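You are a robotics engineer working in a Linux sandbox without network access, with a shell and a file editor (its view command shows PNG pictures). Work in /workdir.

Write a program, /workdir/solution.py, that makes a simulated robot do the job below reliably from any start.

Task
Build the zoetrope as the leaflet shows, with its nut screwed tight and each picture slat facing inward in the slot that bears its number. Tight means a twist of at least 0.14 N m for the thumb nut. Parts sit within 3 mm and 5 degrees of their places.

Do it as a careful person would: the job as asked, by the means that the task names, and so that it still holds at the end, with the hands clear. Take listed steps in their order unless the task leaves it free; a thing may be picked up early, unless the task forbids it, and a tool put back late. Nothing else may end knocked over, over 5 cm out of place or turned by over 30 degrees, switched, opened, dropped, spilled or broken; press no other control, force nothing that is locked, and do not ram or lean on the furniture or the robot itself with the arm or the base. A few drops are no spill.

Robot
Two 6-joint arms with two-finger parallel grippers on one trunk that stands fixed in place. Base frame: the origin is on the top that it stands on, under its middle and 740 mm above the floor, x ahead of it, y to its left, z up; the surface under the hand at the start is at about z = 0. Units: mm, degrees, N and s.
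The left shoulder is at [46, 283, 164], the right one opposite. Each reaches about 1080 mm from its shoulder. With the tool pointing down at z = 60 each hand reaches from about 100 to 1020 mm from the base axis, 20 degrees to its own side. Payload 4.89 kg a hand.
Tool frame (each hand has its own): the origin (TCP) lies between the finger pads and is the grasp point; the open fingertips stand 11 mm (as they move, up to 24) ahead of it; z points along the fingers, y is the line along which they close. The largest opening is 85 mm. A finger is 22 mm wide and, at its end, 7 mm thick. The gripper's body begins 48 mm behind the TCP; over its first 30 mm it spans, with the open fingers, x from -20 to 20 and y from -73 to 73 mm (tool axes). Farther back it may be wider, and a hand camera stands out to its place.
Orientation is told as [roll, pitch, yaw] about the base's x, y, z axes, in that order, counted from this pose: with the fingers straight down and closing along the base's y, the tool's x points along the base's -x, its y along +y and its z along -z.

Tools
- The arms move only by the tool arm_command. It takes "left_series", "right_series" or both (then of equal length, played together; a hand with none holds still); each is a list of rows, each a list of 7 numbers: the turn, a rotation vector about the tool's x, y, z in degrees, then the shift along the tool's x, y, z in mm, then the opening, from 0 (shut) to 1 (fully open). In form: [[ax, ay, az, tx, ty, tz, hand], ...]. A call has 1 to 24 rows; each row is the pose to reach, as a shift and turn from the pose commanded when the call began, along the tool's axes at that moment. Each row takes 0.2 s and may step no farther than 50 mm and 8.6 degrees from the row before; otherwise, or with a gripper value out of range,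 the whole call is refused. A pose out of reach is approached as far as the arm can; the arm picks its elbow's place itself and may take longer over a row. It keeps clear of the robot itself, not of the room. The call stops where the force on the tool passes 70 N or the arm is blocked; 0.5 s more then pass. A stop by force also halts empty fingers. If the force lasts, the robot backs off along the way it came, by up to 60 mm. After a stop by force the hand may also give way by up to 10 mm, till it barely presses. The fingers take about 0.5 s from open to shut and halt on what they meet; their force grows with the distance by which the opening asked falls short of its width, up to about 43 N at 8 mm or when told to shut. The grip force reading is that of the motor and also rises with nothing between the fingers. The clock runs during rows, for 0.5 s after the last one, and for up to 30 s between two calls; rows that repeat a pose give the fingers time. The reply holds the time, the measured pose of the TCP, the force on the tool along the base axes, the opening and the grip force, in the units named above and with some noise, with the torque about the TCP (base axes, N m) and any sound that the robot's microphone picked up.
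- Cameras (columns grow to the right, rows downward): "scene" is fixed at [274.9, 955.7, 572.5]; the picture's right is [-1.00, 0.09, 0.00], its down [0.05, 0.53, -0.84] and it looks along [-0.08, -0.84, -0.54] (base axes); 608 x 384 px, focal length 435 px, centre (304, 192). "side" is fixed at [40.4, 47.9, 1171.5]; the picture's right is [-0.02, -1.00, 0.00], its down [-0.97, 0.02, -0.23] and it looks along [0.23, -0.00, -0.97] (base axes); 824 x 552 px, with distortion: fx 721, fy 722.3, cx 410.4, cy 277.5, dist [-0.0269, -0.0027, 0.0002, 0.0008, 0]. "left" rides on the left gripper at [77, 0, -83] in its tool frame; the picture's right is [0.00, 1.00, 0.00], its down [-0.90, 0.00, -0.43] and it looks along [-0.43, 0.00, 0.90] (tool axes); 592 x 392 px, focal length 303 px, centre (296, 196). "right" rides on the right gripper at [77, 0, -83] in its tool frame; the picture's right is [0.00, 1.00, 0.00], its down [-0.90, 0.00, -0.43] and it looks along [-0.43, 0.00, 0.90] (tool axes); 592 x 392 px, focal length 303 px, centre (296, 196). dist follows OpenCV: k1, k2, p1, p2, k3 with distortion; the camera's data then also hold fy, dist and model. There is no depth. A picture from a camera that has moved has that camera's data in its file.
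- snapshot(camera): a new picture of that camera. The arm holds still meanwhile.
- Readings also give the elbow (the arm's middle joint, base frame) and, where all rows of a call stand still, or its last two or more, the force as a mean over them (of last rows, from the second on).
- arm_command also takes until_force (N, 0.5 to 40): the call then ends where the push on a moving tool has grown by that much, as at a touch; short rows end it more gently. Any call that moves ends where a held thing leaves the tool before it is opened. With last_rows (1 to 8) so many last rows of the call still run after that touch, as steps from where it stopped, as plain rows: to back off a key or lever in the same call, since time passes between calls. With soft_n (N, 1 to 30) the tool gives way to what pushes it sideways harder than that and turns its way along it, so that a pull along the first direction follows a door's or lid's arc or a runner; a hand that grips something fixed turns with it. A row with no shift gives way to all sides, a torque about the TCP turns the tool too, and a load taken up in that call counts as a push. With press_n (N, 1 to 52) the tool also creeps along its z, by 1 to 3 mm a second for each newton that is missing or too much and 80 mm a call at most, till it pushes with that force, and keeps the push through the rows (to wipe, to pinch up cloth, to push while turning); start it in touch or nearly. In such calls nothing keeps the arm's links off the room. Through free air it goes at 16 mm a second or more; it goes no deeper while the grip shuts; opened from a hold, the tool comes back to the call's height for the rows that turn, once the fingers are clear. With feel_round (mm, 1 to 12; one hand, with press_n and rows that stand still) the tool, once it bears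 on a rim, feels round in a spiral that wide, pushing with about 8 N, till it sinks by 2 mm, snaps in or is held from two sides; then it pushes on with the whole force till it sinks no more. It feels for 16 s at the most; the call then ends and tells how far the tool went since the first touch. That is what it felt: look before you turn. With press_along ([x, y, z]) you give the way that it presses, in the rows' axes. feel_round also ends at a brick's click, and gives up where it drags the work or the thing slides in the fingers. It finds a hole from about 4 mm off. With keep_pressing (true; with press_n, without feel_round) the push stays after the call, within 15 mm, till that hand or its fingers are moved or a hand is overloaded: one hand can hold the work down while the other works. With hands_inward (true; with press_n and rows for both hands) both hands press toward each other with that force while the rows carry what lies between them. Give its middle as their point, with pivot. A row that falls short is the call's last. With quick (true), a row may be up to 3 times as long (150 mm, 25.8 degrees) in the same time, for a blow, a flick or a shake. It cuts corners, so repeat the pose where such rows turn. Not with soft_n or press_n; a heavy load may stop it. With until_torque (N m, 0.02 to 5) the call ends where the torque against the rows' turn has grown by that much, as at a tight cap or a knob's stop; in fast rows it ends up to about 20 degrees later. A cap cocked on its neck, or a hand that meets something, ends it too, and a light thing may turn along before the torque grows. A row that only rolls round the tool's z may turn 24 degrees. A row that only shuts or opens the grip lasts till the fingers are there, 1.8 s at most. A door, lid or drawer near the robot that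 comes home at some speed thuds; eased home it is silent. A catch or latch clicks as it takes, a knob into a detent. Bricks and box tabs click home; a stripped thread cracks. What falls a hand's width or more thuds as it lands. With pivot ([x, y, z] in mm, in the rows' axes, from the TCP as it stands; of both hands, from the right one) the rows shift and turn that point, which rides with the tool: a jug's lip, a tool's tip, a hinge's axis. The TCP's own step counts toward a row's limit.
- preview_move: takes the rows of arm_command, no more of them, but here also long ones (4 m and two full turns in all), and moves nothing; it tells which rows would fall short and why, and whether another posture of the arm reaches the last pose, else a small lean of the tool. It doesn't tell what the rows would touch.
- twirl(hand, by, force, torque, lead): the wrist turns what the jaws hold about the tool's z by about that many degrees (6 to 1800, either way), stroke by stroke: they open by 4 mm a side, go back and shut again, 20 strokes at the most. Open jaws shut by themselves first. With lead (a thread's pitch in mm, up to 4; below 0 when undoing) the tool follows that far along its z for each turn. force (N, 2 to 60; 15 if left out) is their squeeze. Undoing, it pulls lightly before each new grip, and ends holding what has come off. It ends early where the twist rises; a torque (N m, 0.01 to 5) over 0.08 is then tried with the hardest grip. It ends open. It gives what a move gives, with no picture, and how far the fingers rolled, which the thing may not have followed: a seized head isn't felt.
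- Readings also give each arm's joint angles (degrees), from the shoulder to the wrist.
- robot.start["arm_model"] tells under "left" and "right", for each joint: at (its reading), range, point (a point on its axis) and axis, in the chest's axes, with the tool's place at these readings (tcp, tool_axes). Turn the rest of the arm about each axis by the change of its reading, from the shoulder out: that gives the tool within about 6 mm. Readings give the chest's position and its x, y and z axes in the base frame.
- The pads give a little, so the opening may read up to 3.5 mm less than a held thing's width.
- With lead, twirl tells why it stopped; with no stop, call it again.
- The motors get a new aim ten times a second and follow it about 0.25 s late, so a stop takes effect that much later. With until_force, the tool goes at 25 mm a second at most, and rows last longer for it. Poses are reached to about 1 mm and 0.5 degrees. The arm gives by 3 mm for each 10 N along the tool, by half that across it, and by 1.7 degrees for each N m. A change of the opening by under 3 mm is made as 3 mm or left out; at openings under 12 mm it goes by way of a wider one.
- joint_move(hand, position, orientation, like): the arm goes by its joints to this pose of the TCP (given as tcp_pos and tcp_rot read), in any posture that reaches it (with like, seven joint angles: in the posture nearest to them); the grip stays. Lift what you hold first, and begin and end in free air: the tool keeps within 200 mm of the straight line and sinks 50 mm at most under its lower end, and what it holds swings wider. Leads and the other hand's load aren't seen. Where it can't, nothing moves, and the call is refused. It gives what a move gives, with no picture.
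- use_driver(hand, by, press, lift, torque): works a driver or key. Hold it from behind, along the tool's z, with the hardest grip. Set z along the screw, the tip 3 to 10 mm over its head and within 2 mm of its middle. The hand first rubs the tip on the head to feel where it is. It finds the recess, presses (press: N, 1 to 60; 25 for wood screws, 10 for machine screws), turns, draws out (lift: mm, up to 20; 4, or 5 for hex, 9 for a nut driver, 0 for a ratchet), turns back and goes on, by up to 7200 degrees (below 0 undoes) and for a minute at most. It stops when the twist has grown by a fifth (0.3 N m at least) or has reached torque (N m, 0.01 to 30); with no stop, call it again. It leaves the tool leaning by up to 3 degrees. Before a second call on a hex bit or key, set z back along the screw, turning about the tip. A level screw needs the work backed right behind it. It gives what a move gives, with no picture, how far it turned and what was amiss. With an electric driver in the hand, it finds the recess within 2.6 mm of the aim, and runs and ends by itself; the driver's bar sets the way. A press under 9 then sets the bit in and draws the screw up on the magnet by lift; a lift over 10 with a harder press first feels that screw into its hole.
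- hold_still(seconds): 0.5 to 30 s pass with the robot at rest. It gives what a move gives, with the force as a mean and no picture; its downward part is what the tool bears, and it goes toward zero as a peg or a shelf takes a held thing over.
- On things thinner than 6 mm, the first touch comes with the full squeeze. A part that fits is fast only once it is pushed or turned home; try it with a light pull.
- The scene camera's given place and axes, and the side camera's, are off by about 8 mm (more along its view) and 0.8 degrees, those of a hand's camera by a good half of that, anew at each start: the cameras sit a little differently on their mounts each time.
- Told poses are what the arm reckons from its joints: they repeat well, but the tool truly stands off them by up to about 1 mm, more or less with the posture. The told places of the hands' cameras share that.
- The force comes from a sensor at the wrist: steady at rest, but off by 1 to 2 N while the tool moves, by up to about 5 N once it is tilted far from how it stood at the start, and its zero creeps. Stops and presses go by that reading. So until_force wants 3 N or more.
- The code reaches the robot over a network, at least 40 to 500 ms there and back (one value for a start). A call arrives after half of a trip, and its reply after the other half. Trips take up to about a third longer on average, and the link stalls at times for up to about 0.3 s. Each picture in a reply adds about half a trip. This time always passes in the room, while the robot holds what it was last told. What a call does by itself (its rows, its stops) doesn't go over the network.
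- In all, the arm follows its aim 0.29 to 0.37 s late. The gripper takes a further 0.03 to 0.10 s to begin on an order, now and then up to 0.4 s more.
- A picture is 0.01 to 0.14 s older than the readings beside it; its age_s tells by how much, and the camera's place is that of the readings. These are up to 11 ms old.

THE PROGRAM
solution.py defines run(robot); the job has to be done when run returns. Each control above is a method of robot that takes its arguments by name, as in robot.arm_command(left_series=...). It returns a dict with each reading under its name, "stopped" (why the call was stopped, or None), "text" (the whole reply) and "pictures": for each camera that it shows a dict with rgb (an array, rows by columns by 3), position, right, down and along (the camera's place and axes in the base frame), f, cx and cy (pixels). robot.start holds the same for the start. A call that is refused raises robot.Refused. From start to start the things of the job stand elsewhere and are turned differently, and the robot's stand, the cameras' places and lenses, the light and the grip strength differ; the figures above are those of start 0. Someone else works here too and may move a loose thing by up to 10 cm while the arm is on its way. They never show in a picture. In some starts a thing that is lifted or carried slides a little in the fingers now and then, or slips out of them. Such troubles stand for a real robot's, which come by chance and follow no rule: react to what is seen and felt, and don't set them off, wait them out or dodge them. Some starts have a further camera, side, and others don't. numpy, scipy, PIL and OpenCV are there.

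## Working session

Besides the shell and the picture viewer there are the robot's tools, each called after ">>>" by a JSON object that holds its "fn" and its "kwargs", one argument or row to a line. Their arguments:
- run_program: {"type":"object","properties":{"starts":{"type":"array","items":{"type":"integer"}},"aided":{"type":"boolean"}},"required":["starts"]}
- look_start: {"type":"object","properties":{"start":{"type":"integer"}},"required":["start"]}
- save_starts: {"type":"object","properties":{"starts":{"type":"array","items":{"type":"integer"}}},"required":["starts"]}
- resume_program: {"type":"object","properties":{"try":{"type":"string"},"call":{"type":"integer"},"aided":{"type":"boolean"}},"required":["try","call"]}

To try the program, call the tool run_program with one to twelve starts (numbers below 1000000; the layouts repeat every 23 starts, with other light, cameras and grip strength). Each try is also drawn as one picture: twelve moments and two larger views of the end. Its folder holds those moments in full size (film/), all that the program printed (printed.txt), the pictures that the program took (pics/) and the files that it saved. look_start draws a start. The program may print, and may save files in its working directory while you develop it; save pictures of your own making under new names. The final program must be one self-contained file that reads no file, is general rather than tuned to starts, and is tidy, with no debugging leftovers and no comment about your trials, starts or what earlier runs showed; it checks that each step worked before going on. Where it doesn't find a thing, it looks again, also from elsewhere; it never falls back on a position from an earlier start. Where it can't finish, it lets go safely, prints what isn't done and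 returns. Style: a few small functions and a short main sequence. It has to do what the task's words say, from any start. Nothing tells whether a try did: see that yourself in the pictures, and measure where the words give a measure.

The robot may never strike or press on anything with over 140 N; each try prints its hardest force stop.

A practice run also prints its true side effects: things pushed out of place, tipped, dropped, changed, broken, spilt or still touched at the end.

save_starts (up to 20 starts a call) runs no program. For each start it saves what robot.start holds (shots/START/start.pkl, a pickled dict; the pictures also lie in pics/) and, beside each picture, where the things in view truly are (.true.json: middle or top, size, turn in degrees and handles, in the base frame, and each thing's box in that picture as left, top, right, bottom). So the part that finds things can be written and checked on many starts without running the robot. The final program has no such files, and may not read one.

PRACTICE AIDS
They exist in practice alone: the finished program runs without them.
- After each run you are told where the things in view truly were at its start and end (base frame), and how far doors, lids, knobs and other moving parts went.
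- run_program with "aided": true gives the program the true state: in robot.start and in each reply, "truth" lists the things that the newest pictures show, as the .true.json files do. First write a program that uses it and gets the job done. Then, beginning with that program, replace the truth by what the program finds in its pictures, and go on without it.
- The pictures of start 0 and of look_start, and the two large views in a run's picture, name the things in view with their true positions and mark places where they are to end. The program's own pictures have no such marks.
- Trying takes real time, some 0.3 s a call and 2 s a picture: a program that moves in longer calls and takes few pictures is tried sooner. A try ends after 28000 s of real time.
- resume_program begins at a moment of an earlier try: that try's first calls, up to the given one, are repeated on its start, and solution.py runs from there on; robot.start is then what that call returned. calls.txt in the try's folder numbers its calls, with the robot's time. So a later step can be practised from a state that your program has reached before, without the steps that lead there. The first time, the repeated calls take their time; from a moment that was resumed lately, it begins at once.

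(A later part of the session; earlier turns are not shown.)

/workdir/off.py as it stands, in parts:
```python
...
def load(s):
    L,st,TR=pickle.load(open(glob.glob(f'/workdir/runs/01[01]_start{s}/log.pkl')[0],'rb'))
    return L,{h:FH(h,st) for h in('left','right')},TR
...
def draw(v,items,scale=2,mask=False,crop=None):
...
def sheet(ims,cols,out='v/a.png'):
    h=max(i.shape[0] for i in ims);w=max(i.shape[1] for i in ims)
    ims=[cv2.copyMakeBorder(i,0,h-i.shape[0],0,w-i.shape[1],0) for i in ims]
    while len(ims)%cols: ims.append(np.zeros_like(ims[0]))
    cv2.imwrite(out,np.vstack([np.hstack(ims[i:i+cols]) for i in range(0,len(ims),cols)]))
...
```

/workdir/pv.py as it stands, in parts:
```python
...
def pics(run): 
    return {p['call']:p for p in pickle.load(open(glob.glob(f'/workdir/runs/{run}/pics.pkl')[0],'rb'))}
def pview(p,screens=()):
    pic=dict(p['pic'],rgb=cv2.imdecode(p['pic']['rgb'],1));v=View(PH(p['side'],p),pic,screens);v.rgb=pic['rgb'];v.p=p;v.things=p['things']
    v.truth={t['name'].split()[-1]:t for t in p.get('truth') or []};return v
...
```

```bash
cd /workdir && for s in 97 100 102; do echo == $s; grep -n "TROUBLE" -B7 runs/028_start$s/log.txt | cut -c1-230 | head -24; done; cat src/debug.py; cat pv.py; cat resume.py
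```

```text
== 97
138-472 #181 measure 11 right <[219.9 -110.0 5.00 -0.06 0.00 0.00]> support 0.66 moved 1.05
139-479 #184 feel right [-0.17 -0.35 -0.30 0.06 0.20 0.30] [0.10 -0.50 0.20] None
140-481 #185 closed 11 4.00 26.9
141-481 #186 truth-in-hand 11 [0.22 -0.34 -0.50] tilt 0 0.28 at [219.8 -110.4 91.8] gap 4.00
142-481 #186 pic closed
143-483 #187 truth-in-hand!! 11 [0.13 -2.53 54.0] tilt 3 0.28 at [219.8 -110.3 146.3] gap 0.00
144-483 #187 reply arm_command [stopped in row 2 (right hand): the held thing left the tool; the commanded pose is now the measured one]
145:483 #189 TROUBLE the slat slipped out of the fingers None [0 0]
--
232-673 #301 chose get a view left [304.7 266.1 150.0 0.06 0.00 0.00] cost 0 room 26.3
233-677 #303 measure 5 left <[315.0 266.0 5.00 0.06 0.00 0.00]> support 0.77 moved 0.35
234-685 #306 feel left [0.20 0.00 -0.10 0.04 0.10 0.00] [-0.20 -0.10 -0.10] None
235-687 #307 closed 5 4.00 27.3
236-687 #308 truth-in-hand 5 [0.09 -0.10 -0.50] tilt 0 0.10 at [315.1 266.0 91.9] gap 4.00
237-687 #308 pic closed
238-689 #309 truth-in-hand!! 5 [26.0 1.55 53.9] tilt 42 0.10 at [314.5 266.0 147.3] gap 0.40
239:689 #311 TROUBLE the slat slipped out of the fingers None [0 0]
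240-690 #312 feel left [0.10 -0.10 -37.3 0.00 0.00 0.10] [0.00 -0.80 -0.30] stopped in row 1 (left hand): the held thing left the tool; the commanded pose is now the measured one
241-690 #313 chose take the slat left [315.0 266.0 92.0 -89.9 0.00 0.00] cost 5.70 room 12.0
242-690 #314 chose get a view left [305.0 266.0 150.0 0.06 0.00 0.00] cost 0 room 26.3
243-694 #316 measure 5 left <[314.4 265.2 5.00 0.06 0.00 0.00]> support 0.07 moved 0.95
244:694 #318 TROUBLE slat 5 is not in its rack None [0 0]
245-698 #319 feel left [0.00 0.00 0.20 -0.10 -0.10 0.00] [-0.70 -0.20 0.20] None
246-698 #320 chose take the slat left [315.0 266.0 92.0 -89.9 0.00 0.00] cost 5.70 room 12.0
== 100
204-534 #256 measure 3 left <[409.8 266.2 5.00 -0.00 0.00 0.00]> support 0.74 moved 0.66
205-541 #259 feel left [0.29 0.00 -0.50 0.30 -0.40 0.30] [-0.10 0.30 0.70] None
206-543 #260 closed 3 4.00 25.1
207-543 #261 truth-in-hand 3 [-0.53 -0.04 -0.50] tilt 0 0.45 at [409.9 266.2 91.7] gap 4.00
208-543 #261 pic closed
209-544 #262 truth-in-hand!! 3 [-47.0 -35.4 -9.22] tilt 5 0.57 at [409.9 265.8 146.9] gap 0.00
210-544 #262 reply arm_command [stopped in row 2 (left hand): the held thing left the tool; the commanded pose is now the measured one]
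211:544 #264 TROUBLE the slat slipped out of the fingers None [0 0]
212-547 #265 feel left [-0.10 0.30 0.10 0.00 0.00 0.00] [-0.40 -0.20 -0.10] None
213-547 #266 chose take the slat left [409.8 266.2 92.0 -90.0 0.00 0.00] cost 20.7 room 7.00
214-547 #267 chose get a view left [399.8 266.2 150.0 -0.00 0.00 0.00] cost 6.50 room 9.83
215-551 #269 measure 3 left <[409.8 266.2 5.00 -0.00 0.00 0.00]> support 0.00 moved 0.00
216:551 #271 TROUBLE slat 3 is not in its rack None [0 0]
217-554 #272 feel left [-0.50 -0.10 -0.40 -0.00 0.00 0.00] [-0.10 -0.20 -0.30] None
218-554 #273 chose take the slat left [409.8 266.2 92.0 -90.0 0.00 0.00] cost 20.7 room 7.00
219-554 #274 chose get a view left [399.8 266.2 150.0 -0.00 0.00 0.00] cost 6.50 room 9.83
220-556 #276 measure 3 left <[409.8 266.2 5.00 -0.00 0.00 0.00]> support 0.00 moved 0.00
221:556 #278 TROUBLE slat 3 is not in its rack None [0 0]
222-559 #279 feel left [0.20 0.10 0.50 0.00 0.00 0.00] [0.20 -0.40 -0.20] None
223-559 #280 chose take the slat left [409.8 266.2 92.0 -90.0 0.00 0.00] cost 20.7 room 7.00
224-559 #281 chose get a view left [399.8 266.2 150.0 -0.00 0.00 0.00] cost 6.50 room 9.83
225-561 #283 measure 3 left <[407.2 263.3 5.00 -0.00 0.00 0.00]> support 0.05 moved 3.89
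226:561 #285 TROUBLE slat 3 is not in its rack None [0 0]
227-564 #286 feel left [-0.40 0.40 -0.40 0.00 -0.10 0.00] [0.20 0.30 0.20] None
== 102
154-452 #185 measure 11 right <[219.6 -109.5 5.00 0.08 0.00 0.00]> support 0.77 moved 0.53
155-460 #188 feel right [0.01 0.16 -0.40 0.02 0.00 0.00] [0.00 -0.40 0.80] None
156-461 #189 closed 11 4.10 36.3
157-461 #190 truth-in-hand 11 [0.54 -0.40 -0.50] tilt 0 0.00 at [219.6 -109.4 91.7] gap 4.10
158-461 #190 pic closed
159-463 #191 truth-in-hand!! 11 [0.50 -0.44 54.5] tilt 0 0.14 at [219.4 -109.6 146.7] gap 0.00
160-463 #191 reply arm_command [stopped in row 2 (right hand): the held thing left the tool; the commanded pose is now the measured one]
161:463 #193 TROUBLE the slat slipped out of the fingers None [0 0]
--
315-774 #385 measure 9 right <[409.9 -109.6 5.00 0.08 0.00 0.00]> support 0.75 moved 0.14
316-781 #388 feel right [-0.44 0.04 0.00 0.02 0.10 -0.30] [-0.20 -0.20 1.00] None
317-783 #389 closed 9 4.10 36.8
318-783 #390 truth-in-hand 9 [0.45 -0.40 -0.50] tilt 0 0.32 at [409.4 -109.7 92.0] gap 4.10
319-783 #390 pic closed
320-785 #391 truth-in-hand!! 9 [39.2 23.2 85.1] tilt 101 0.32 at [409.5 -109.8 146.7] gap 0.00
321-785 #391 reply arm_command [stopped in row 2 (right hand): the held thing left the tool; the commanded pose is now the measured one]
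322:785 #393 TROUBLE the slat slipped out of the fingers None [0 0]
323-788 #394 feel right [-0.20 0.00 0.10 0.00 -0.10 0.00] [-0.20 -0.50 -0.90] None
324-788 #395 chose take the slat right [409.9 -109.6 92.0 90.1 0.00 0.00] cost 4.38 room 12.0
325-788 #396 chose get a view right [399.9 -109.7 150.0 0.08 0.00 0.00] cost 0 room 26.3
326-792 #398 measure 9 right <[410.5 -106.3 5.00 0.08 0.00 0.00]> support 0.02 moved 3.42
327:792 #400 TROUBLE slat 9 is not in its rack None [0 0]
328-796 #401 feel right [0.50 -0.20 0.00 0.10 -0.10 0.00] [0.40 -0.90 -0.40] None
329-796 #402 chose take the slat right [409.9 -109.6 92.0 90.1 0.00 0.00] cost 4.38 room 12.0


# ---- development only
import pickle, traceback, time
LOGF = None; PICS = []; CLOCK = [0]; TRUTH = {}; STATES = {}
def _fmt(a):
    if isinstance(a, np.ndarray) and a.shape == (4, 4):
        return "<" + _fmt(np.r_[a[:3, 3], Rotation.from_matrix(a[:3, :3]).as_euler("ZYX", degrees=True)]) + ">"
    if isinstance(a, (np.ndarray, list, tuple)): return "[" + " ".join(_fmt(x) for x in a) + "]"
    if isinstance(a, (float, np.floating)): return f"{a:.2f}" if abs(a) < 10 else f"{a:.1f}"
    return str(a)
def note(*a):
    LOGF.write(f"{CLOCK[0]:.0f} #{CLOCK[1]} " + " ".join(_fmt(x) for x in a) + "\n"); LOGF.flush()
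def _inhand(o, always):
    for h in BENCH[0].hands:
        if h.load and o.get("truth") and h.grip is not None:
            est = h.tool() @ h.grip; k = kind_of(h.load); mid = carry(est, np.array([0, 0, {"slat": 47.5, "drum": 13, "collar": 7, "hoop": 10, "nut": 8, "foot": 50}[k]]))
            ts = [t for t in o["truth"] if k in t["name"].split()]
            if ts:
                t = min(ts, key=lambda t: norm(t["centre"] - mid)); d = h.tool()[:3, :3].T @ (t["centre"] - mid)
                bad = norm(d) > 2 or abs(t["tilt"] - tilt_of(est)) > 1.6
                if bad or always: note("truth-in-hand" + ("!!" if bad else ""), h.load, d, "tilt", t["tilt"], tilt_of(est), "at", h.pose()[:3], "gap", h.read("finger_gap"))
class Spy:
    def __init__(s, robot):
        s.robot = robot; s.start = robot.start; s.Refused = robot.Refused; s.state = dict(robot.start)
    def __getattr__(s, name):
        def call(**kw):
            o = getattr(s.robot, name)(**kw)
            CLOCK[1] += 1
            if "t" in o: CLOCK[0] = o["t"]
            if name == "snapshot":
                PICS.append(dict(call=CLOCK[1], side=kw["camera"], pic=o["pictures"][kw["camera"]], truth=o.get("truth"), tag="",
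                                 state={k: v for k, v in s.state.items() if k not in ("pictures", "truth", "arm_model")},
                                 things=dict(BENCH[0].things), built=list(BENCH[0].built), hands={h.side: (h.mount.copy(), h.load, None if h.grip is None else h.grip.copy(), np.zeros(3)) for h in BENCH[0].hands}))
                _inhand(o, True)
            elif name != "preview_move":
                s.state.update(o)
                if BENCH: BENCH[0].left.readings.update(o); _inhand(o, False)
                extra = [l for l in o["text"].split("\n") if l and not l.startswith(("left", "right", "chest", "t:")) and not (l.startswith("stopped") and "touch" in l)]
                if extra and not ("until_force" in kw and len(extra) == 1 and o["stopped"]): note("reply", name, extra)
            elif "every row" not in o["text"]: note("preview", o["text"][:200].replace("\n", " "))
            return o
        return call
BENCH = []
_init = Bench.__init__
def _spy_init(self, robot):
    _init(self, robot); BENCH[:] = [self]
Bench.__init__ = _spy_init
_run = run
def run(robot):
    global LOGF
    LOGF = open("log.txt", "w"); CLOCK[:] = [0, 0]; t = time.process_time()
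    try: _run(Spy(robot))
    except Exception: print(traceback.format_exc()[-900:])
    finally:
        note("END cpu", time.process_time() - t)
        for p in PICS: p["pic"] = dict(p["pic"], rgb=cv2.imencode(".png", p["pic"]["rgb"])[1])
        pickle.dump(PICS, open("pics.pkl", "wb"))
from off import *
class PH:
    def __init__(s,side,p):
        s.side=side;s.mount,s.load,s.grip,s.camera_bias=p['hands'][side][:4];s.state=p['state'];s.calibrated=True;s.sign=1 if side=='left' else -1
    def read(s,k): return s.state[s.side+'_'+k]
    def tool(s):
        r,p,y=s.read('tcp_rot');return tool_frame([*s.read('tcp_pos'),y,p,r])
def pics(run): 
    return {p['call']:p for p in pickle.load(open(glob.glob(f'/workdir/runs/{run}/pics.pkl')[0],'rb'))}
def pview(p,screens=()):
    pic=dict(p['pic'],rgb=cv2.imdecode(p['pic']['rgb'],1));v=View(PH(p['side'],p),pic,screens);v.rgb=pic['rgb'];v.p=p;v.things=p['things']
    v.truth={t['name'].split()[-1]:t for t in p.get('truth') or []};return v
if __name__=='__main__':
    P=pics(sys.argv[1]);cs=[int(c) for c in sys.argv[2:]] or list(P)
    ims=[]
    for c in cs:
        im=draw(pview(P[c]),[],1);cv2.putText(im,str(c),(5,20),0,.7,(0,255,255),2);ims.append(im)
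    sheet(ims,min(len(ims),2 if len(ims)<5 else 3))
# python3 resume.py RUN SNAPSHOT_CALL experiment.py : solution.py that restores the bench as it was at that snapshot
import sys,pickle,glob,base64,subprocess
P={p['call']:p for p in pickle.load(open(glob.glob(f'/workdir/runs/{sys.argv[1]}/pics.pkl')[0],'rb'))}
p=P[int(sys.argv[2])]
st=dict(things={k:v.tolist() for k,v in p['things'].items()},built=p['built'],call=p['call'],
        hands={s:[x.tolist() if hasattr(x,'tolist') else x for x in h] for s,h in p['hands'].items()})
open('/tmp/res.py','w').write('''
STATE = %r
def restore(robot):
    o = robot.hold_still(seconds=.5)
    robot.start = dict(o, pictures={s: dict(position=np.zeros(3)) for s in ("left", "right")})
    b = Bench(robot); b.things.update({k: np.array(v) for k, v in STATE["things"].items()}); b.built = STATE["built"]
    for h in b.hands:
        m, h.load, g, bias = STATE["hands"][h.side][:4]
        h.mount, h.grip, h.calibrated = np.array(m), None if g is None else np.array(g), True
        h.gap = 0 if h.load else h.read("finger_gap")
    return b
def _run(robot): experiment(restore(robot), robot)
''' % st)
subprocess.run(['python3','build.py','/tmp/res.py',sys.argv[3]])
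```

```bash
cd /workdir && grep -h "TROUBLE" runs/02[0-8]_start*/log.txt | sed -e 's/^[0-9. ]*#[0-9]* //' | cut -c1-70 | sort | uniq -c | sort -rn; for d in runs/026_start* runs/028_start*; do echo $d $(grep -c "slipped" $d/log.txt); done; ls runs | tail -40
```

```text
     15 TROUBLE the slat slipped out of the fingers None [0 0]
     15 TROUBLE the hoop doesn't sit on the slats None [0 0]
      6 TROUBLE the hoop doesn't go over the slats None [0 0]
      5 TROUBLE slat 8 doesn't show in its slot None [0 0]
      4 TROUBLE the drum slipped out of the fingers None [0 0]
      4 TROUBLE slat 9 is not in its rack None [0 0]
      4 TROUBLE slat 5 is not in its rack None [0 0]
      4 TROUBLE slat 3 is not in its rack None [0 0]
      3 TROUBLE the slat won't go into its place None [0 0]
      3 TROUBLE the fingers missed the collar None [0 0]
      3 TROUBLE the fingers met something on their way to the slat None [0 0]
      3 TROUBLE slat 4 doesn't show in its slot None [0 0]
      1 TROUBLE the fingers missed the nut None [0 0]
      1 TROUBLE the fingers met something on their way to the hoop None [0 0]
      1 TROUBLE slat 3 doesn't show in its slot None [0 0]
      1 TROUBLE slat 1 doesn't show in its slot None [0 0]
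runs/026_start69 0
runs/026_start70 0
runs/026_start71 0
runs/026_start72 0
runs/026_start73 0
runs/026_start74 0
runs/026_start75 1
runs/026_start76 1
runs/026_start77 0
runs/026_start78 0
runs/026_start79 0
runs/026_start80 0
runs/028_start100 1
runs/028_start101 0
runs/028_start102 2
runs/028_start103 1
runs/028_start92 0
runs/028_start93 0
runs/028_start94 2
runs/028_start95 4
runs/028_start96 0
runs/028_start97 2
runs/028_start98 0
runs/028_start99 1
021_start29
022_start29
023_start32
023_start46
023_start47
023_start48
023_start49
023_start50
023_start51
023_start52
023_start53
023_start54
023_start56
023_start57
025_start49
026_start69
026_start70
026_start71
026_start72
026_start73
026_start74
026_start75
026_start76
026_start77
026_start78
026_start79
026_start80
027_start73
028_start100
028_start101
028_start102
028_start103
028_start92
028_start93
028_start94
028_start95
028_start96
028_start97
028_start98
028_start99
```

```bash
cd /workdir && grep -h -B4 "slipped" runs/0*_start*/log.txt | grep -E "truth-in-hand!!|reply|slipped" | cut -c1-170 | grep -v "^--" | tail -70; grep -l "slipped" runs/0*_start*/log.txt
```

```text
621 #250 truth-in-hand!! 4 [1.49 0.17 34.1] tilt 0 0.22 at [220.3 -44.9 127.4] gap 4.90
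622 #251 truth-in-hand!! 4 [1.37 -0.18 61.8] tilt 0 0.32 at [220.0 -45.3 155.1] gap 0.00
622 #251 reply arm_command [stopped in row 1 (right hand): the held thing left the tool; the commanded pose is now the measured one]
622 #251 TROUBLE the slat slipped out of the fingers
640 #339 truth-in-hand!! 7 [-10.0 0.60 53.5] tilt 0 0.30 at [219.4 327.1 146.7] gap 0.00
640 #339 reply arm_command [stopped in row 2 (left hand): the held thing left the tool; the commanded pose is now the measured one]
640 #341 TROUBLE the slat slipped out of the fingers None [0 0]
503 #215 truth-in-hand!! 12 [-0.43 -2.89 54.3] tilt 3 0.36 at [409.6 330.6 146.6] gap 0.00
503 #215 reply arm_command [stopped in row 2 (left hand): the held thing left the tool; the commanded pose is now the measured one]
503 #217 TROUBLE the slat slipped out of the fingers None [0 0]
501 #252 truth-in-hand!! 2 [0.22 -0.03 54.4] tilt 0 0.36 at [219.7 266.0 147.0] gap 0.00
501 #252 reply arm_command [stopped in row 2 (left hand): the held thing left the tool; the commanded pose is now the measured one]
501 #254 TROUBLE the slat slipped out of the fingers None [0 0]
488 #231 truth-in-hand!! 1 [1.00 2.23 54.5] tilt 1 0.36 at [315.9 -45.3 147.3] gap 0.00
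488 #231 reply arm_command [stopped in row 2 (right hand): the held thing left the tool; the commanded pose is now the measured one]
488 #233 TROUBLE the slat slipped out of the fingers None [0 0]
154 #124 truth-in-hand!! drum [-32.5 0.27 44.9] tilt 0 0.00 at [280.6 425.6 88.5] gap 0.00
154 #124 reply arm_command [stopped in row 2 (left hand): the held thing left the tool; the commanded pose is now the measured one]
154 #126 TROUBLE the drum slipped out of the fingers None [0 0]
120 #109 truth-in-hand!! drum [-32.1 0.41 44.8] tilt 0 0.40 at [265.7 461.6 87.8] gap 0.00
120 #109 reply arm_command [stopped in row 2 (left hand): the held thing left the tool; the commanded pose is now the measured one]
120 #111 TROUBLE the drum slipped out of the fingers None [0 0]
544 #262 truth-in-hand!! 3 [-47.0 -35.4 -9.22] tilt 5 0.57 at [409.9 265.8 146.9] gap 0.00
544 #262 reply arm_command [stopped in row 2 (left hand): the held thing left the tool; the commanded pose is now the measured one]
544 #264 TROUBLE the slat slipped out of the fingers None [0 0]
463 #191 truth-in-hand!! 11 [0.50 -0.44 54.5] tilt 0 0.14 at [219.4 -109.6 146.7] gap 0.00
463 #191 reply arm_command [stopped in row 2 (right hand): the held thing left the tool; the commanded pose is now the measured one]
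463 #193 TROUBLE the slat slipped out of the fingers None [0 0]
785 #391 truth-in-hand!! 9 [39.2 23.2 85.1] tilt 101 0.32 at [409.5 -109.8 146.7] gap 0.00
785 #391 reply arm_command [stopped in row 2 (right hand): the held thing left the tool; the commanded pose is now the measured one]
785 #393 TROUBLE the slat slipped out of the fingers None [0 0]
828 #361 truth-in-hand!! 8 [0.43 0.44 55.1] tilt 2 0.14 at [314.6 -109.8 147.4] gap 0.00
828 #361 reply arm_command [stopped in row 2 (right hand): the held thing left the tool; the commanded pose is now the measured one]
828 #363 TROUBLE the slat slipped out of the fingers None [0 0]
130 #108 truth-in-hand!! drum [-44.3 64.8 115.3] tilt 0 0.32 at [296.5 414.7 153.0] gap 0.00
130 #108 reply arm_command [stopped in row 4 (left hand): the held thing left the tool; the commanded pose is now the measured one]
130 #110 TROUBLE the drum slipped out of the fingers None [0 0]
696 #390 truth-in-hand!! 8 [0.07 0.20 54.2] tilt 0 0.30 at [314.8 -110.3 147.5] gap 0.00
696 #390 reply arm_command [stopped in row 2 (right hand): the held thing left the tool; the commanded pose is now the measured one]
696 #392 TROUBLE the slat slipped out of the fingers None [0 0]
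128 #105 truth-in-hand!! drum [-32.5 -0.36 44.4] tilt 0 0.53 at [280.7 467.8 88.6] gap 0.00
128 #105 reply arm_command [stopped in row 2 (left hand): the held thing left the tool; the commanded pose is now the measured one]
128 #107 TROUBLE the drum slipped out of the fingers None [0 0]
524 #262 truth-in-hand!! 2 [1.15 -0.58 53.8] tilt 0 0.58 at [220.1 264.8 146.6] gap 0.00
524 #262 reply arm_command [stopped in row 2 (left hand): the held thing left the tool; the commanded pose is now the measured one]
524 #264 TROUBLE the slat slipped out of the fingers None [0 0]
540 #275 truth-in-hand!! 2 [-0.07 -1.80 54.0] tilt 3 0.00 at [219.8 266.3 147.6] gap 0.00
540 #275 reply arm_command [stopped in row 2 (left hand): the held thing left the tool; the commanded pose is now the measured one]
540 #277 TROUBLE the slat slipped out of the fingers None [0 0]
722 #402 truth-in-hand!! 8 [1.21 -1.66 54.6] tilt 2 0.22 at [314.5 -110.0 147.5] gap 0.00
722 #402 reply arm_command [stopped in row 2 (right hand): the held thing left the tool; the commanded pose is now the measured one]
722 #404 TROUBLE the slat slipped out of the fingers None [0 0]
483 #187 truth-in-hand!! 11 [0.13 -2.53 54.0] tilt 3 0.28 at [219.8 -110.3 146.3] gap 0.00
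483 #187 reply arm_command [stopped in row 2 (right hand): the held thing left the tool; the commanded pose is now the measured one]
483 #189 TROUBLE the slat slipped out of the fingers None [0 0]
689 #309 truth-in-hand!! 5 [26.0 1.55 53.9] tilt 42 0.10 at [314.5 266.0 147.3] gap 0.40
689 #311 TROUBLE the slat slipped out of the fingers None [0 0]
711 #357 truth-in-hand!! 8 [1.13 0.34 54.8] tilt 1 0.32 at [314.5 -110.1 147.3] gap 0.00
711 #357 reply arm_command [stopped in row 2 (right hand): the held thing left the tool; the commanded pose is now the measured one]
711 #359 TROUBLE the slat slipped out of the fingers None [0 0]
runs/017_start7/log.txt
runs/023_start48/log.txt
runs/023_start50/log.txt
runs/023_start53/log.txt
runs/023_start56/log.txt
runs/026_start75/log.txt
runs/026_start76/log.txt
runs/028_start100/log.txt
runs/028_start102/log.txt
runs/028_start103/log.txt
runs/028_start94/log.txt
runs/028_start95/log.txt
runs/028_start97/log.txt
runs/028_start99/log.txt
```

```bash
cd /workdir && export OMP_NUM_THREADS=1 && python3 - <<'E'
from pv import *
ims=[]
for run,cs in (('028_start97',(310,311,316)),('028_start100',(263,264,269)),('028_start102',(392,393,398))):
    P=pics(run)
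    for c in cs:
        im=draw(pview(P[c]),[],1);cv2.putText(im,run[-3:]+' '+str(c),(5,20),0,.7,(0,255,255),2);ims.append(im)
sheet(ims,3)
E
```

```text
(no output)
```

View /workdir/v/a.png

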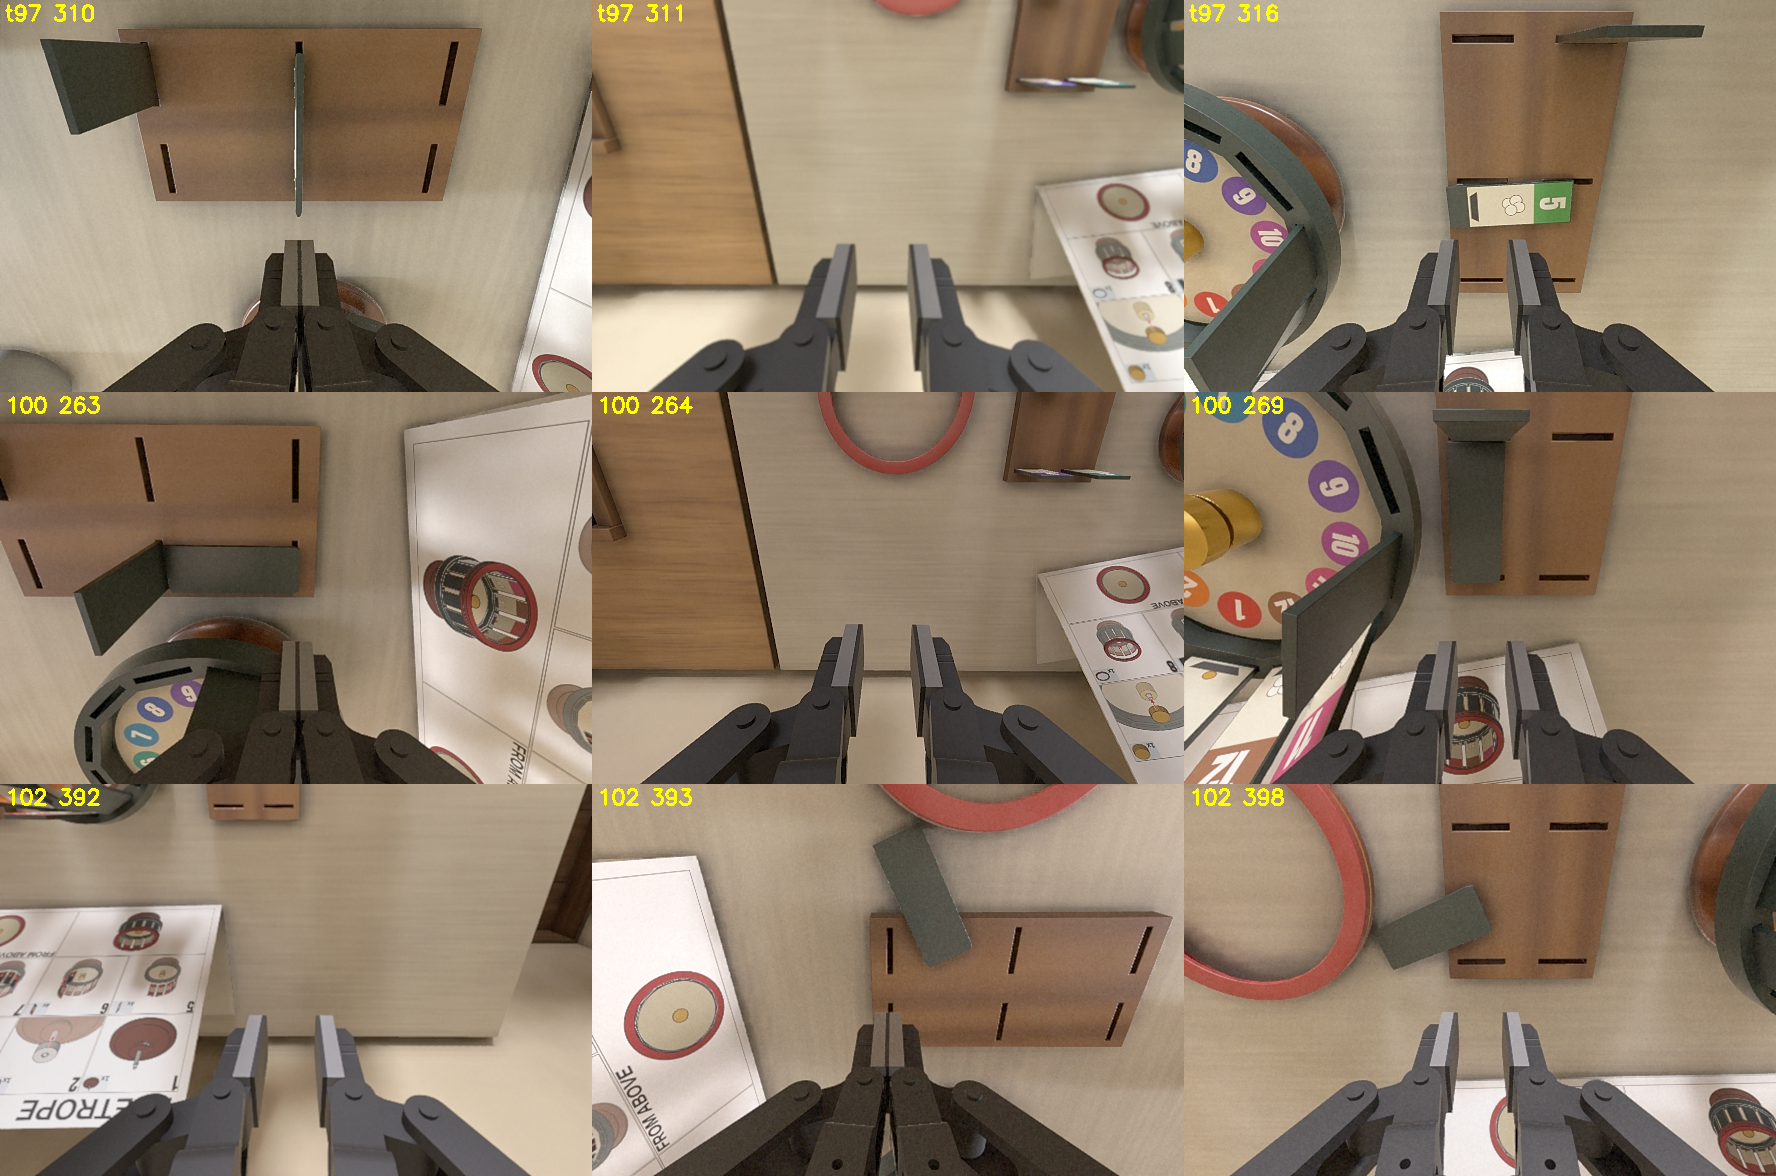

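```bash
cd /workdir && export OMP_NUM_THREADS=1 && python3 - <<'E'
from pv import *
p=pics('028_start97')[316];v=pview(p)
im=cv2.resize(v.rgb[160:250,245:405],None,fx=7,fy=7,interpolation=cv2.INTER_CUBIC)
cv2.imwrite('v/a.png',im[...,::-1])
print([t for t in p['truth'] if 'slat' in t['name']][:3])
import pickle,glob
for f in sorted(glob.glob('shots/*/start.pkl'))[:30]:
    s=pickle.load(open(f,'rb'));m=s['arm_model']
    print(f,s['chest position'],np.round(m['left']['joints'][0]['point']) if 'joints' in m['left'] else list(m['left']))
print(m['left'])
E
cat off.py | head -40; cat build.py; cat exp_common.py
```

```text
[{'name': 'picture slat', 'centre': [420.0, 76.0, 117.0], 'size': [36.0, 4.0, 95.0], 'yaw': -91.0, 'tilt': 5, 'foot_top_z': [70.0, 165.0]}, {'name': 'picture slat', 'centre': [402.0, 35.0, 117.0], 'size': [36.0, 4.0, 95.0], 'yaw': -121.0, 'tilt': 5, 'foot_top_z': [70.0, 165.0]}, {'name': 'picture slat', 'centre': [371.0, 5.0, 117.0], 'size': [36.0, 4.0, 95.0], 'yaw': -151.0, 'tilt': 5, 'foot_top_z': [70.0, 165.0]}]
shots/0/start.pkl [-0.0, 0.2, 164.0] ['at', 'range', 'point', 'axis', 'slides', 'tcp', 'tool_axes']
shots/1/start.pkl [-0.2, -0.1, 163.9] ['at', 'range', 'point', 'axis', 'slides', 'tcp', 'tool_axes']
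shots/10/start.pkl [-0.1, 0.0, 164.0] ['at', 'range', 'point', 'axis', 'slides', 'tcp', 'tool_axes']
shots/11/start.pkl [0.0, 0.0, 163.9] ['at', 'range', 'point', 'axis', 'slides', 'tcp', 'tool_axes']
shots/2/start.pkl [-0.1, -0.1, 164.1] ['at', 'range', 'point', 'axis', 'slides', 'tcp', 'tool_axes']
shots/3/start.pkl [0.0, -0.0, 164.0] ['at', 'range', 'point', 'axis', 'slides', 'tcp', 'tool_axes']
shots/4/start.pkl [-0.0, -0.0, 164.1] ['at', 'range', 'point', 'axis', 'slides', 'tcp', 'tool_axes']
shots/5/start.pkl [0.0, 0.1, 164.2] ['at', 'range', 'point', 'axis', 'slides', 'tcp', 'tool_axes']
shots/6/start.pkl [0.0, -0.1, 164.1] ['at', 'range', 'point', 'axis', 'slides', 'tcp', 'tool_axes']
shots/69/start.pkl [0.0, -0.1, 164.1] ['at', 'range', 'point', 'axis', 'slides', 'tcp', 'tool_axes']
shots/7/start.pkl [0.1, 0.0, 163.9] ['at', 'range', 'point', 'axis', 'slides', 'tcp', 'tool_axes']
shots/70/start.pkl [0.0, 0.0, 163.9] ['at', 'range', 'point', 'axis', 'slides', 'tcp', 'tool_axes']
shots/71/start.pkl [0.2, -0.1, 164.0] ['at', 'range', 'point', 'axis', 'slides', 'tcp', 'tool_axes']
shots/72/start.pkl [0.1, 0.1, 164.0] ['at', 'range', 'point', 'axis', 'slides', 'tcp', 'tool_axes']
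shots/73/start.pkl [0.2, 0.1, 163.9] ['at', 'range', 'point', 'axis', 'slides', 'tcp', 'tool_axes']
shots/74/start.pkl [0.2, -0.1, 164.0] ['at', 'range', 'point', 'axis', 'slides', 'tcp', 'tool_axes']
shots/75/start.pkl [0.1, 0.1, 164.1] ['at', 'range', 'point', 'axis', 'slides', 'tcp', 'tool_axes']
shots/76/start.pkl [-0.1, 0.1, 163.8] ['at', 'range', 'point', 'axis', 'slides', 'tcp', 'tool_axes']
shots/77/start.pkl [-0.1, -0.0, 164.0] ['at', 'range', 'point', 'axis', 'slides', 'tcp', 'tool_axes']
shots/78/start.pkl [-0.1, -0.0, 164.1] ['at', 'range', 'point', 'axis', 'slides', 'tcp', 'tool_axes']
shots/79/start.pkl [0.1, 0.1, 163.9] ['at', 'range', 'point', 'axis', 'slides', 'tcp', 'tool_axes']
shots/8/start.pkl [0.1, 0.1, 164.1] ['at', 'range', 'point', 'axis', 'slides', 'tcp', 'tool_axes']
shots/80/start.pkl [0.0, -0.2, 164.1] ['at', 'range', 'point', 'axis', 'slides', 'tcp', 'tool_axes']
shots/9/start.pkl [-0.1, 0.2, 163.8] ['at', 'range', 'point', 'axis', 'slides', 'tcp', 'tool_axes']
shots/92/start.pkl [0.1, 0.1, 164.2] ['at', 'range', 'point', 'axis', 'slides', 'tcp', 'tool_axes']
shots/93/start.pkl [0.1, -0.2, 164.1] ['at', 'range', 'point', 'axis', 'slides', 'tcp', 'tool_axes']
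shots/94/start.pkl [-0.1, -0.0, 164.1] ['at', 'range', 'point', 'axis', 'slides', 'tcp', 'tool_axes']
shots/95/start.pkl [0.1, 0.0, 163.9] ['at', 'range', 'point', 'axis', 'slides', 'tcp', 'tool_axes']
shots/96/start.pkl [-0.0, 0.1, 164.0] ['at', 'range', 'point', 'axis', 'slides', 'tcp', 'tool_axes']
shots/97/start.pkl [-0.1, -0.0, 163.9] ['at', 'range', 'point', 'axis', 'slides', 'tcp', 'tool_axes']
{'at': [-16.11, 8.31, 0.0, 95.03, 103.36, 90.0, -16.07], 'range': [[-170.0, 170.0], [-95.0, 112.0], [0.0, 0.0], [2.0, 164.0], [-66.0, 273.0], [-170.0, 170.0], [-175.0, 175.0]], 'point': [[60.0, 420.0, 0.0], [98.3, 287.4, 0.0], [98.3, 287.4, 0.0], [120.9, 430.3, 420.6], [487.4, 536.2, 330.2], [522.6, 414.1, 330.2], [618.7, 441.9, 230.2]], 'axis': [[0.0, 0.0, -1.0], [-0.2775, 0.9607, 0.0], [0.0, 0.0, 0.0], [-0.2775, 0.9607, 0.0], [0.2775, -0.9607, 0.0], [0.9607, 0.2775, 0.0004], [-0.0004, -0.0001, 1.0]], 'slides': [False, False, False, False, False, False, False], 'tcp': [618.8, 441.9, 88.1], 'tool_axes': [[-1.0, -0.0008, -0.0004], [-0.0008, 1.0, 0.0001], [0.0004, 0.0001, -1.0]]}
import pickle,glob,sys,time
def load_src(*parts):
    g={}
    exec(compile(''.join(open(f).read() for p in parts for f in sorted(glob.glob(f'/workdir/src/{p}_*.py'))),'src','exec'),g);return g
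globals().update({k:v for k,v in load_src('p1','p2','p3').items() if not k.startswith('__')})
np.set_printoptions(precision=2,suppress=True,linewidth=200)
class FH:
    def __init__(s,side,st):
        s.side=side;s.mount=np.eye(4);s.state=st;r,p,y=st[side+'_tcp_rot']
        s.camera_bias=st['pictures'][side]['position']-(tool_frame([*st[side+'_tcp_pos'],y,p,r])@CAMERA)[:3,3]
    def read(s,k): return s.state[s.side+'_'+k]
def load(s):
    L,st,TR=pickle.load(open(glob.glob(f'/workdir/runs/01[01]_start{s}/log.pkl')[0],'rb'))
    return L,{h:FH(h,st) for h in('left','right')},TR
def view(l,H,screens=()):
    h=H[l['side']];h.state=l['state'];v=View(h,l['pic'],screens);v.rgb=l['pic']['rgb'];v.truth={t['name'].split()[-1]:t for t in l.get('truth') or []};return v
def draw(v,items,scale=2,mask=False,crop=None):
    im=cv2.resize((255*(v.rgb[...,::-1]/255)**.7).astype(np.uint8),None,fx=scale,fy=scale,interpolation=cv2.INTER_CUBIC)
    if mask:
        cs,_=cv2.findContours(cv2.resize(v.hidden.astype(np.uint8),None,fx=scale,fy=scale),cv2.RETR_LIST,cv2.CHAIN_APPROX_NONE);cv2.drawContours(im,cs,-1,(0,255,0),1)
    for e,T in items:
        for a in v.project(carry(T,outline(e,carry(inv(T),v.eye())))): 
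            if abs(a).max()<2000: cv2.circle(im,tuple(int(x) for x in np.round(((a+.5)*scale-.5)*16)),16,(255,255,0),-1,cv2.LINE_AA,4)
    if crop is not None:
        c=(v.project(np.array(crop[0],float))*scale).astype(int);r=crop[1]
        im=cv2.copyMakeBorder(im,r+600,r+600,r+600,r+600,0)[max(0,c[1]+600):,max(0,c[0]+600):][:2*r,:2*r]
    return im
def sheet(ims,cols,out='v/a.png'):
    h=max(i.shape[0] for i in ims);w=max(i.shape[1] for i in ims)
    ims=[cv2.copyMakeBorder(i,0,h-i.shape[0],0,w-i.shape[1],0) for i in ims]
    while len(ims)%cols: ims.append(np.zeros_like(ims[0]))
    cv2.imwrite(out,np.vstack([np.hstack(ims[i:i+cols]) for i in range(0,len(ims),cols)]))
def par(T): return np.r_[T[:3,3],Rotation.from_matrix(T[:3,:3]).as_euler('ZYX',degrees=True)]
import sys,glob,ast
src=''.join(open(f).read() for f in sorted(glob.glob('/workdir/src/p[0-9]_*.py')))
if 'final' in sys.argv:
    drop=set()
    for n in ast.walk(ast.parse(src)):
        if isinstance(n,ast.Expr) and isinstance(n.value,ast.Call) and getattr(n.value.func,'id','')=='note': drop|=set(range(n.lineno,n.end_lineno+1))
    src=''.join(l for i,l in enumerate(src.splitlines(True),1) if i not in drop)
else:
    src+=open('/workdir/src/debug.py').read()
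    for f in sys.argv[1:]: src+=open(f).read()
compile(src,'solution.py','exec');open('/workdir/solution.py','w').write(src);print(len(src.splitlines()),'lines')
C=dict(CAM,ax=.03,ay=-.49,az=-.07,tx=-.39,ty=-6.07,tz=7.1)
def drumm(P,v,k):
    out=[]
    for a in np.radians(P['yaw']-30*np.arange(12)):
        e=np.array([np.cos(a),np.sin(a),0]);t=np.array([-e[1],e[0],0]);c=np.array([P['x'],P['y'],P['z']+19.6])+86.3*e
        out.append((*circle(P['x']+57.25*e[0],P['y']+57.25*e[1],P['z']+6,12.1,16),1))
        cs=[c+2.2*e-18.3*t,c+2.2*e+18.3*t,c-2.2*e+18.3*t,c-2.2*e-18.3*t]
        for i in range(4): out.append((*seg(cs[i],cs[(i+1)%4],6 if i%2==0 else 1),1))
    return out
def seedrum(L,tag,P):
    o=L.snap(tag);truth(o,'drum')
    return fit([V(tag+'.pkl')],drumm,P,['x','y','z','yaw'],(9,5,3,2),mask=lambda u:(u[:,0]<6)|(u[:,0]>585)|(u[:,1]<6)|(u[:,1]>385)|((u[:,1]>240)&(abs(u[:,0]-298)<60)))
def near(o,p):
    for t in o['truth']:
        if 'slat' in t['name'] and np.linalg.norm(np.array(t['centre'][:2])-p[:2])<25: print('   slat',t['centre'],t['yaw'],t['tilt'],t['foot_top_z'])
```

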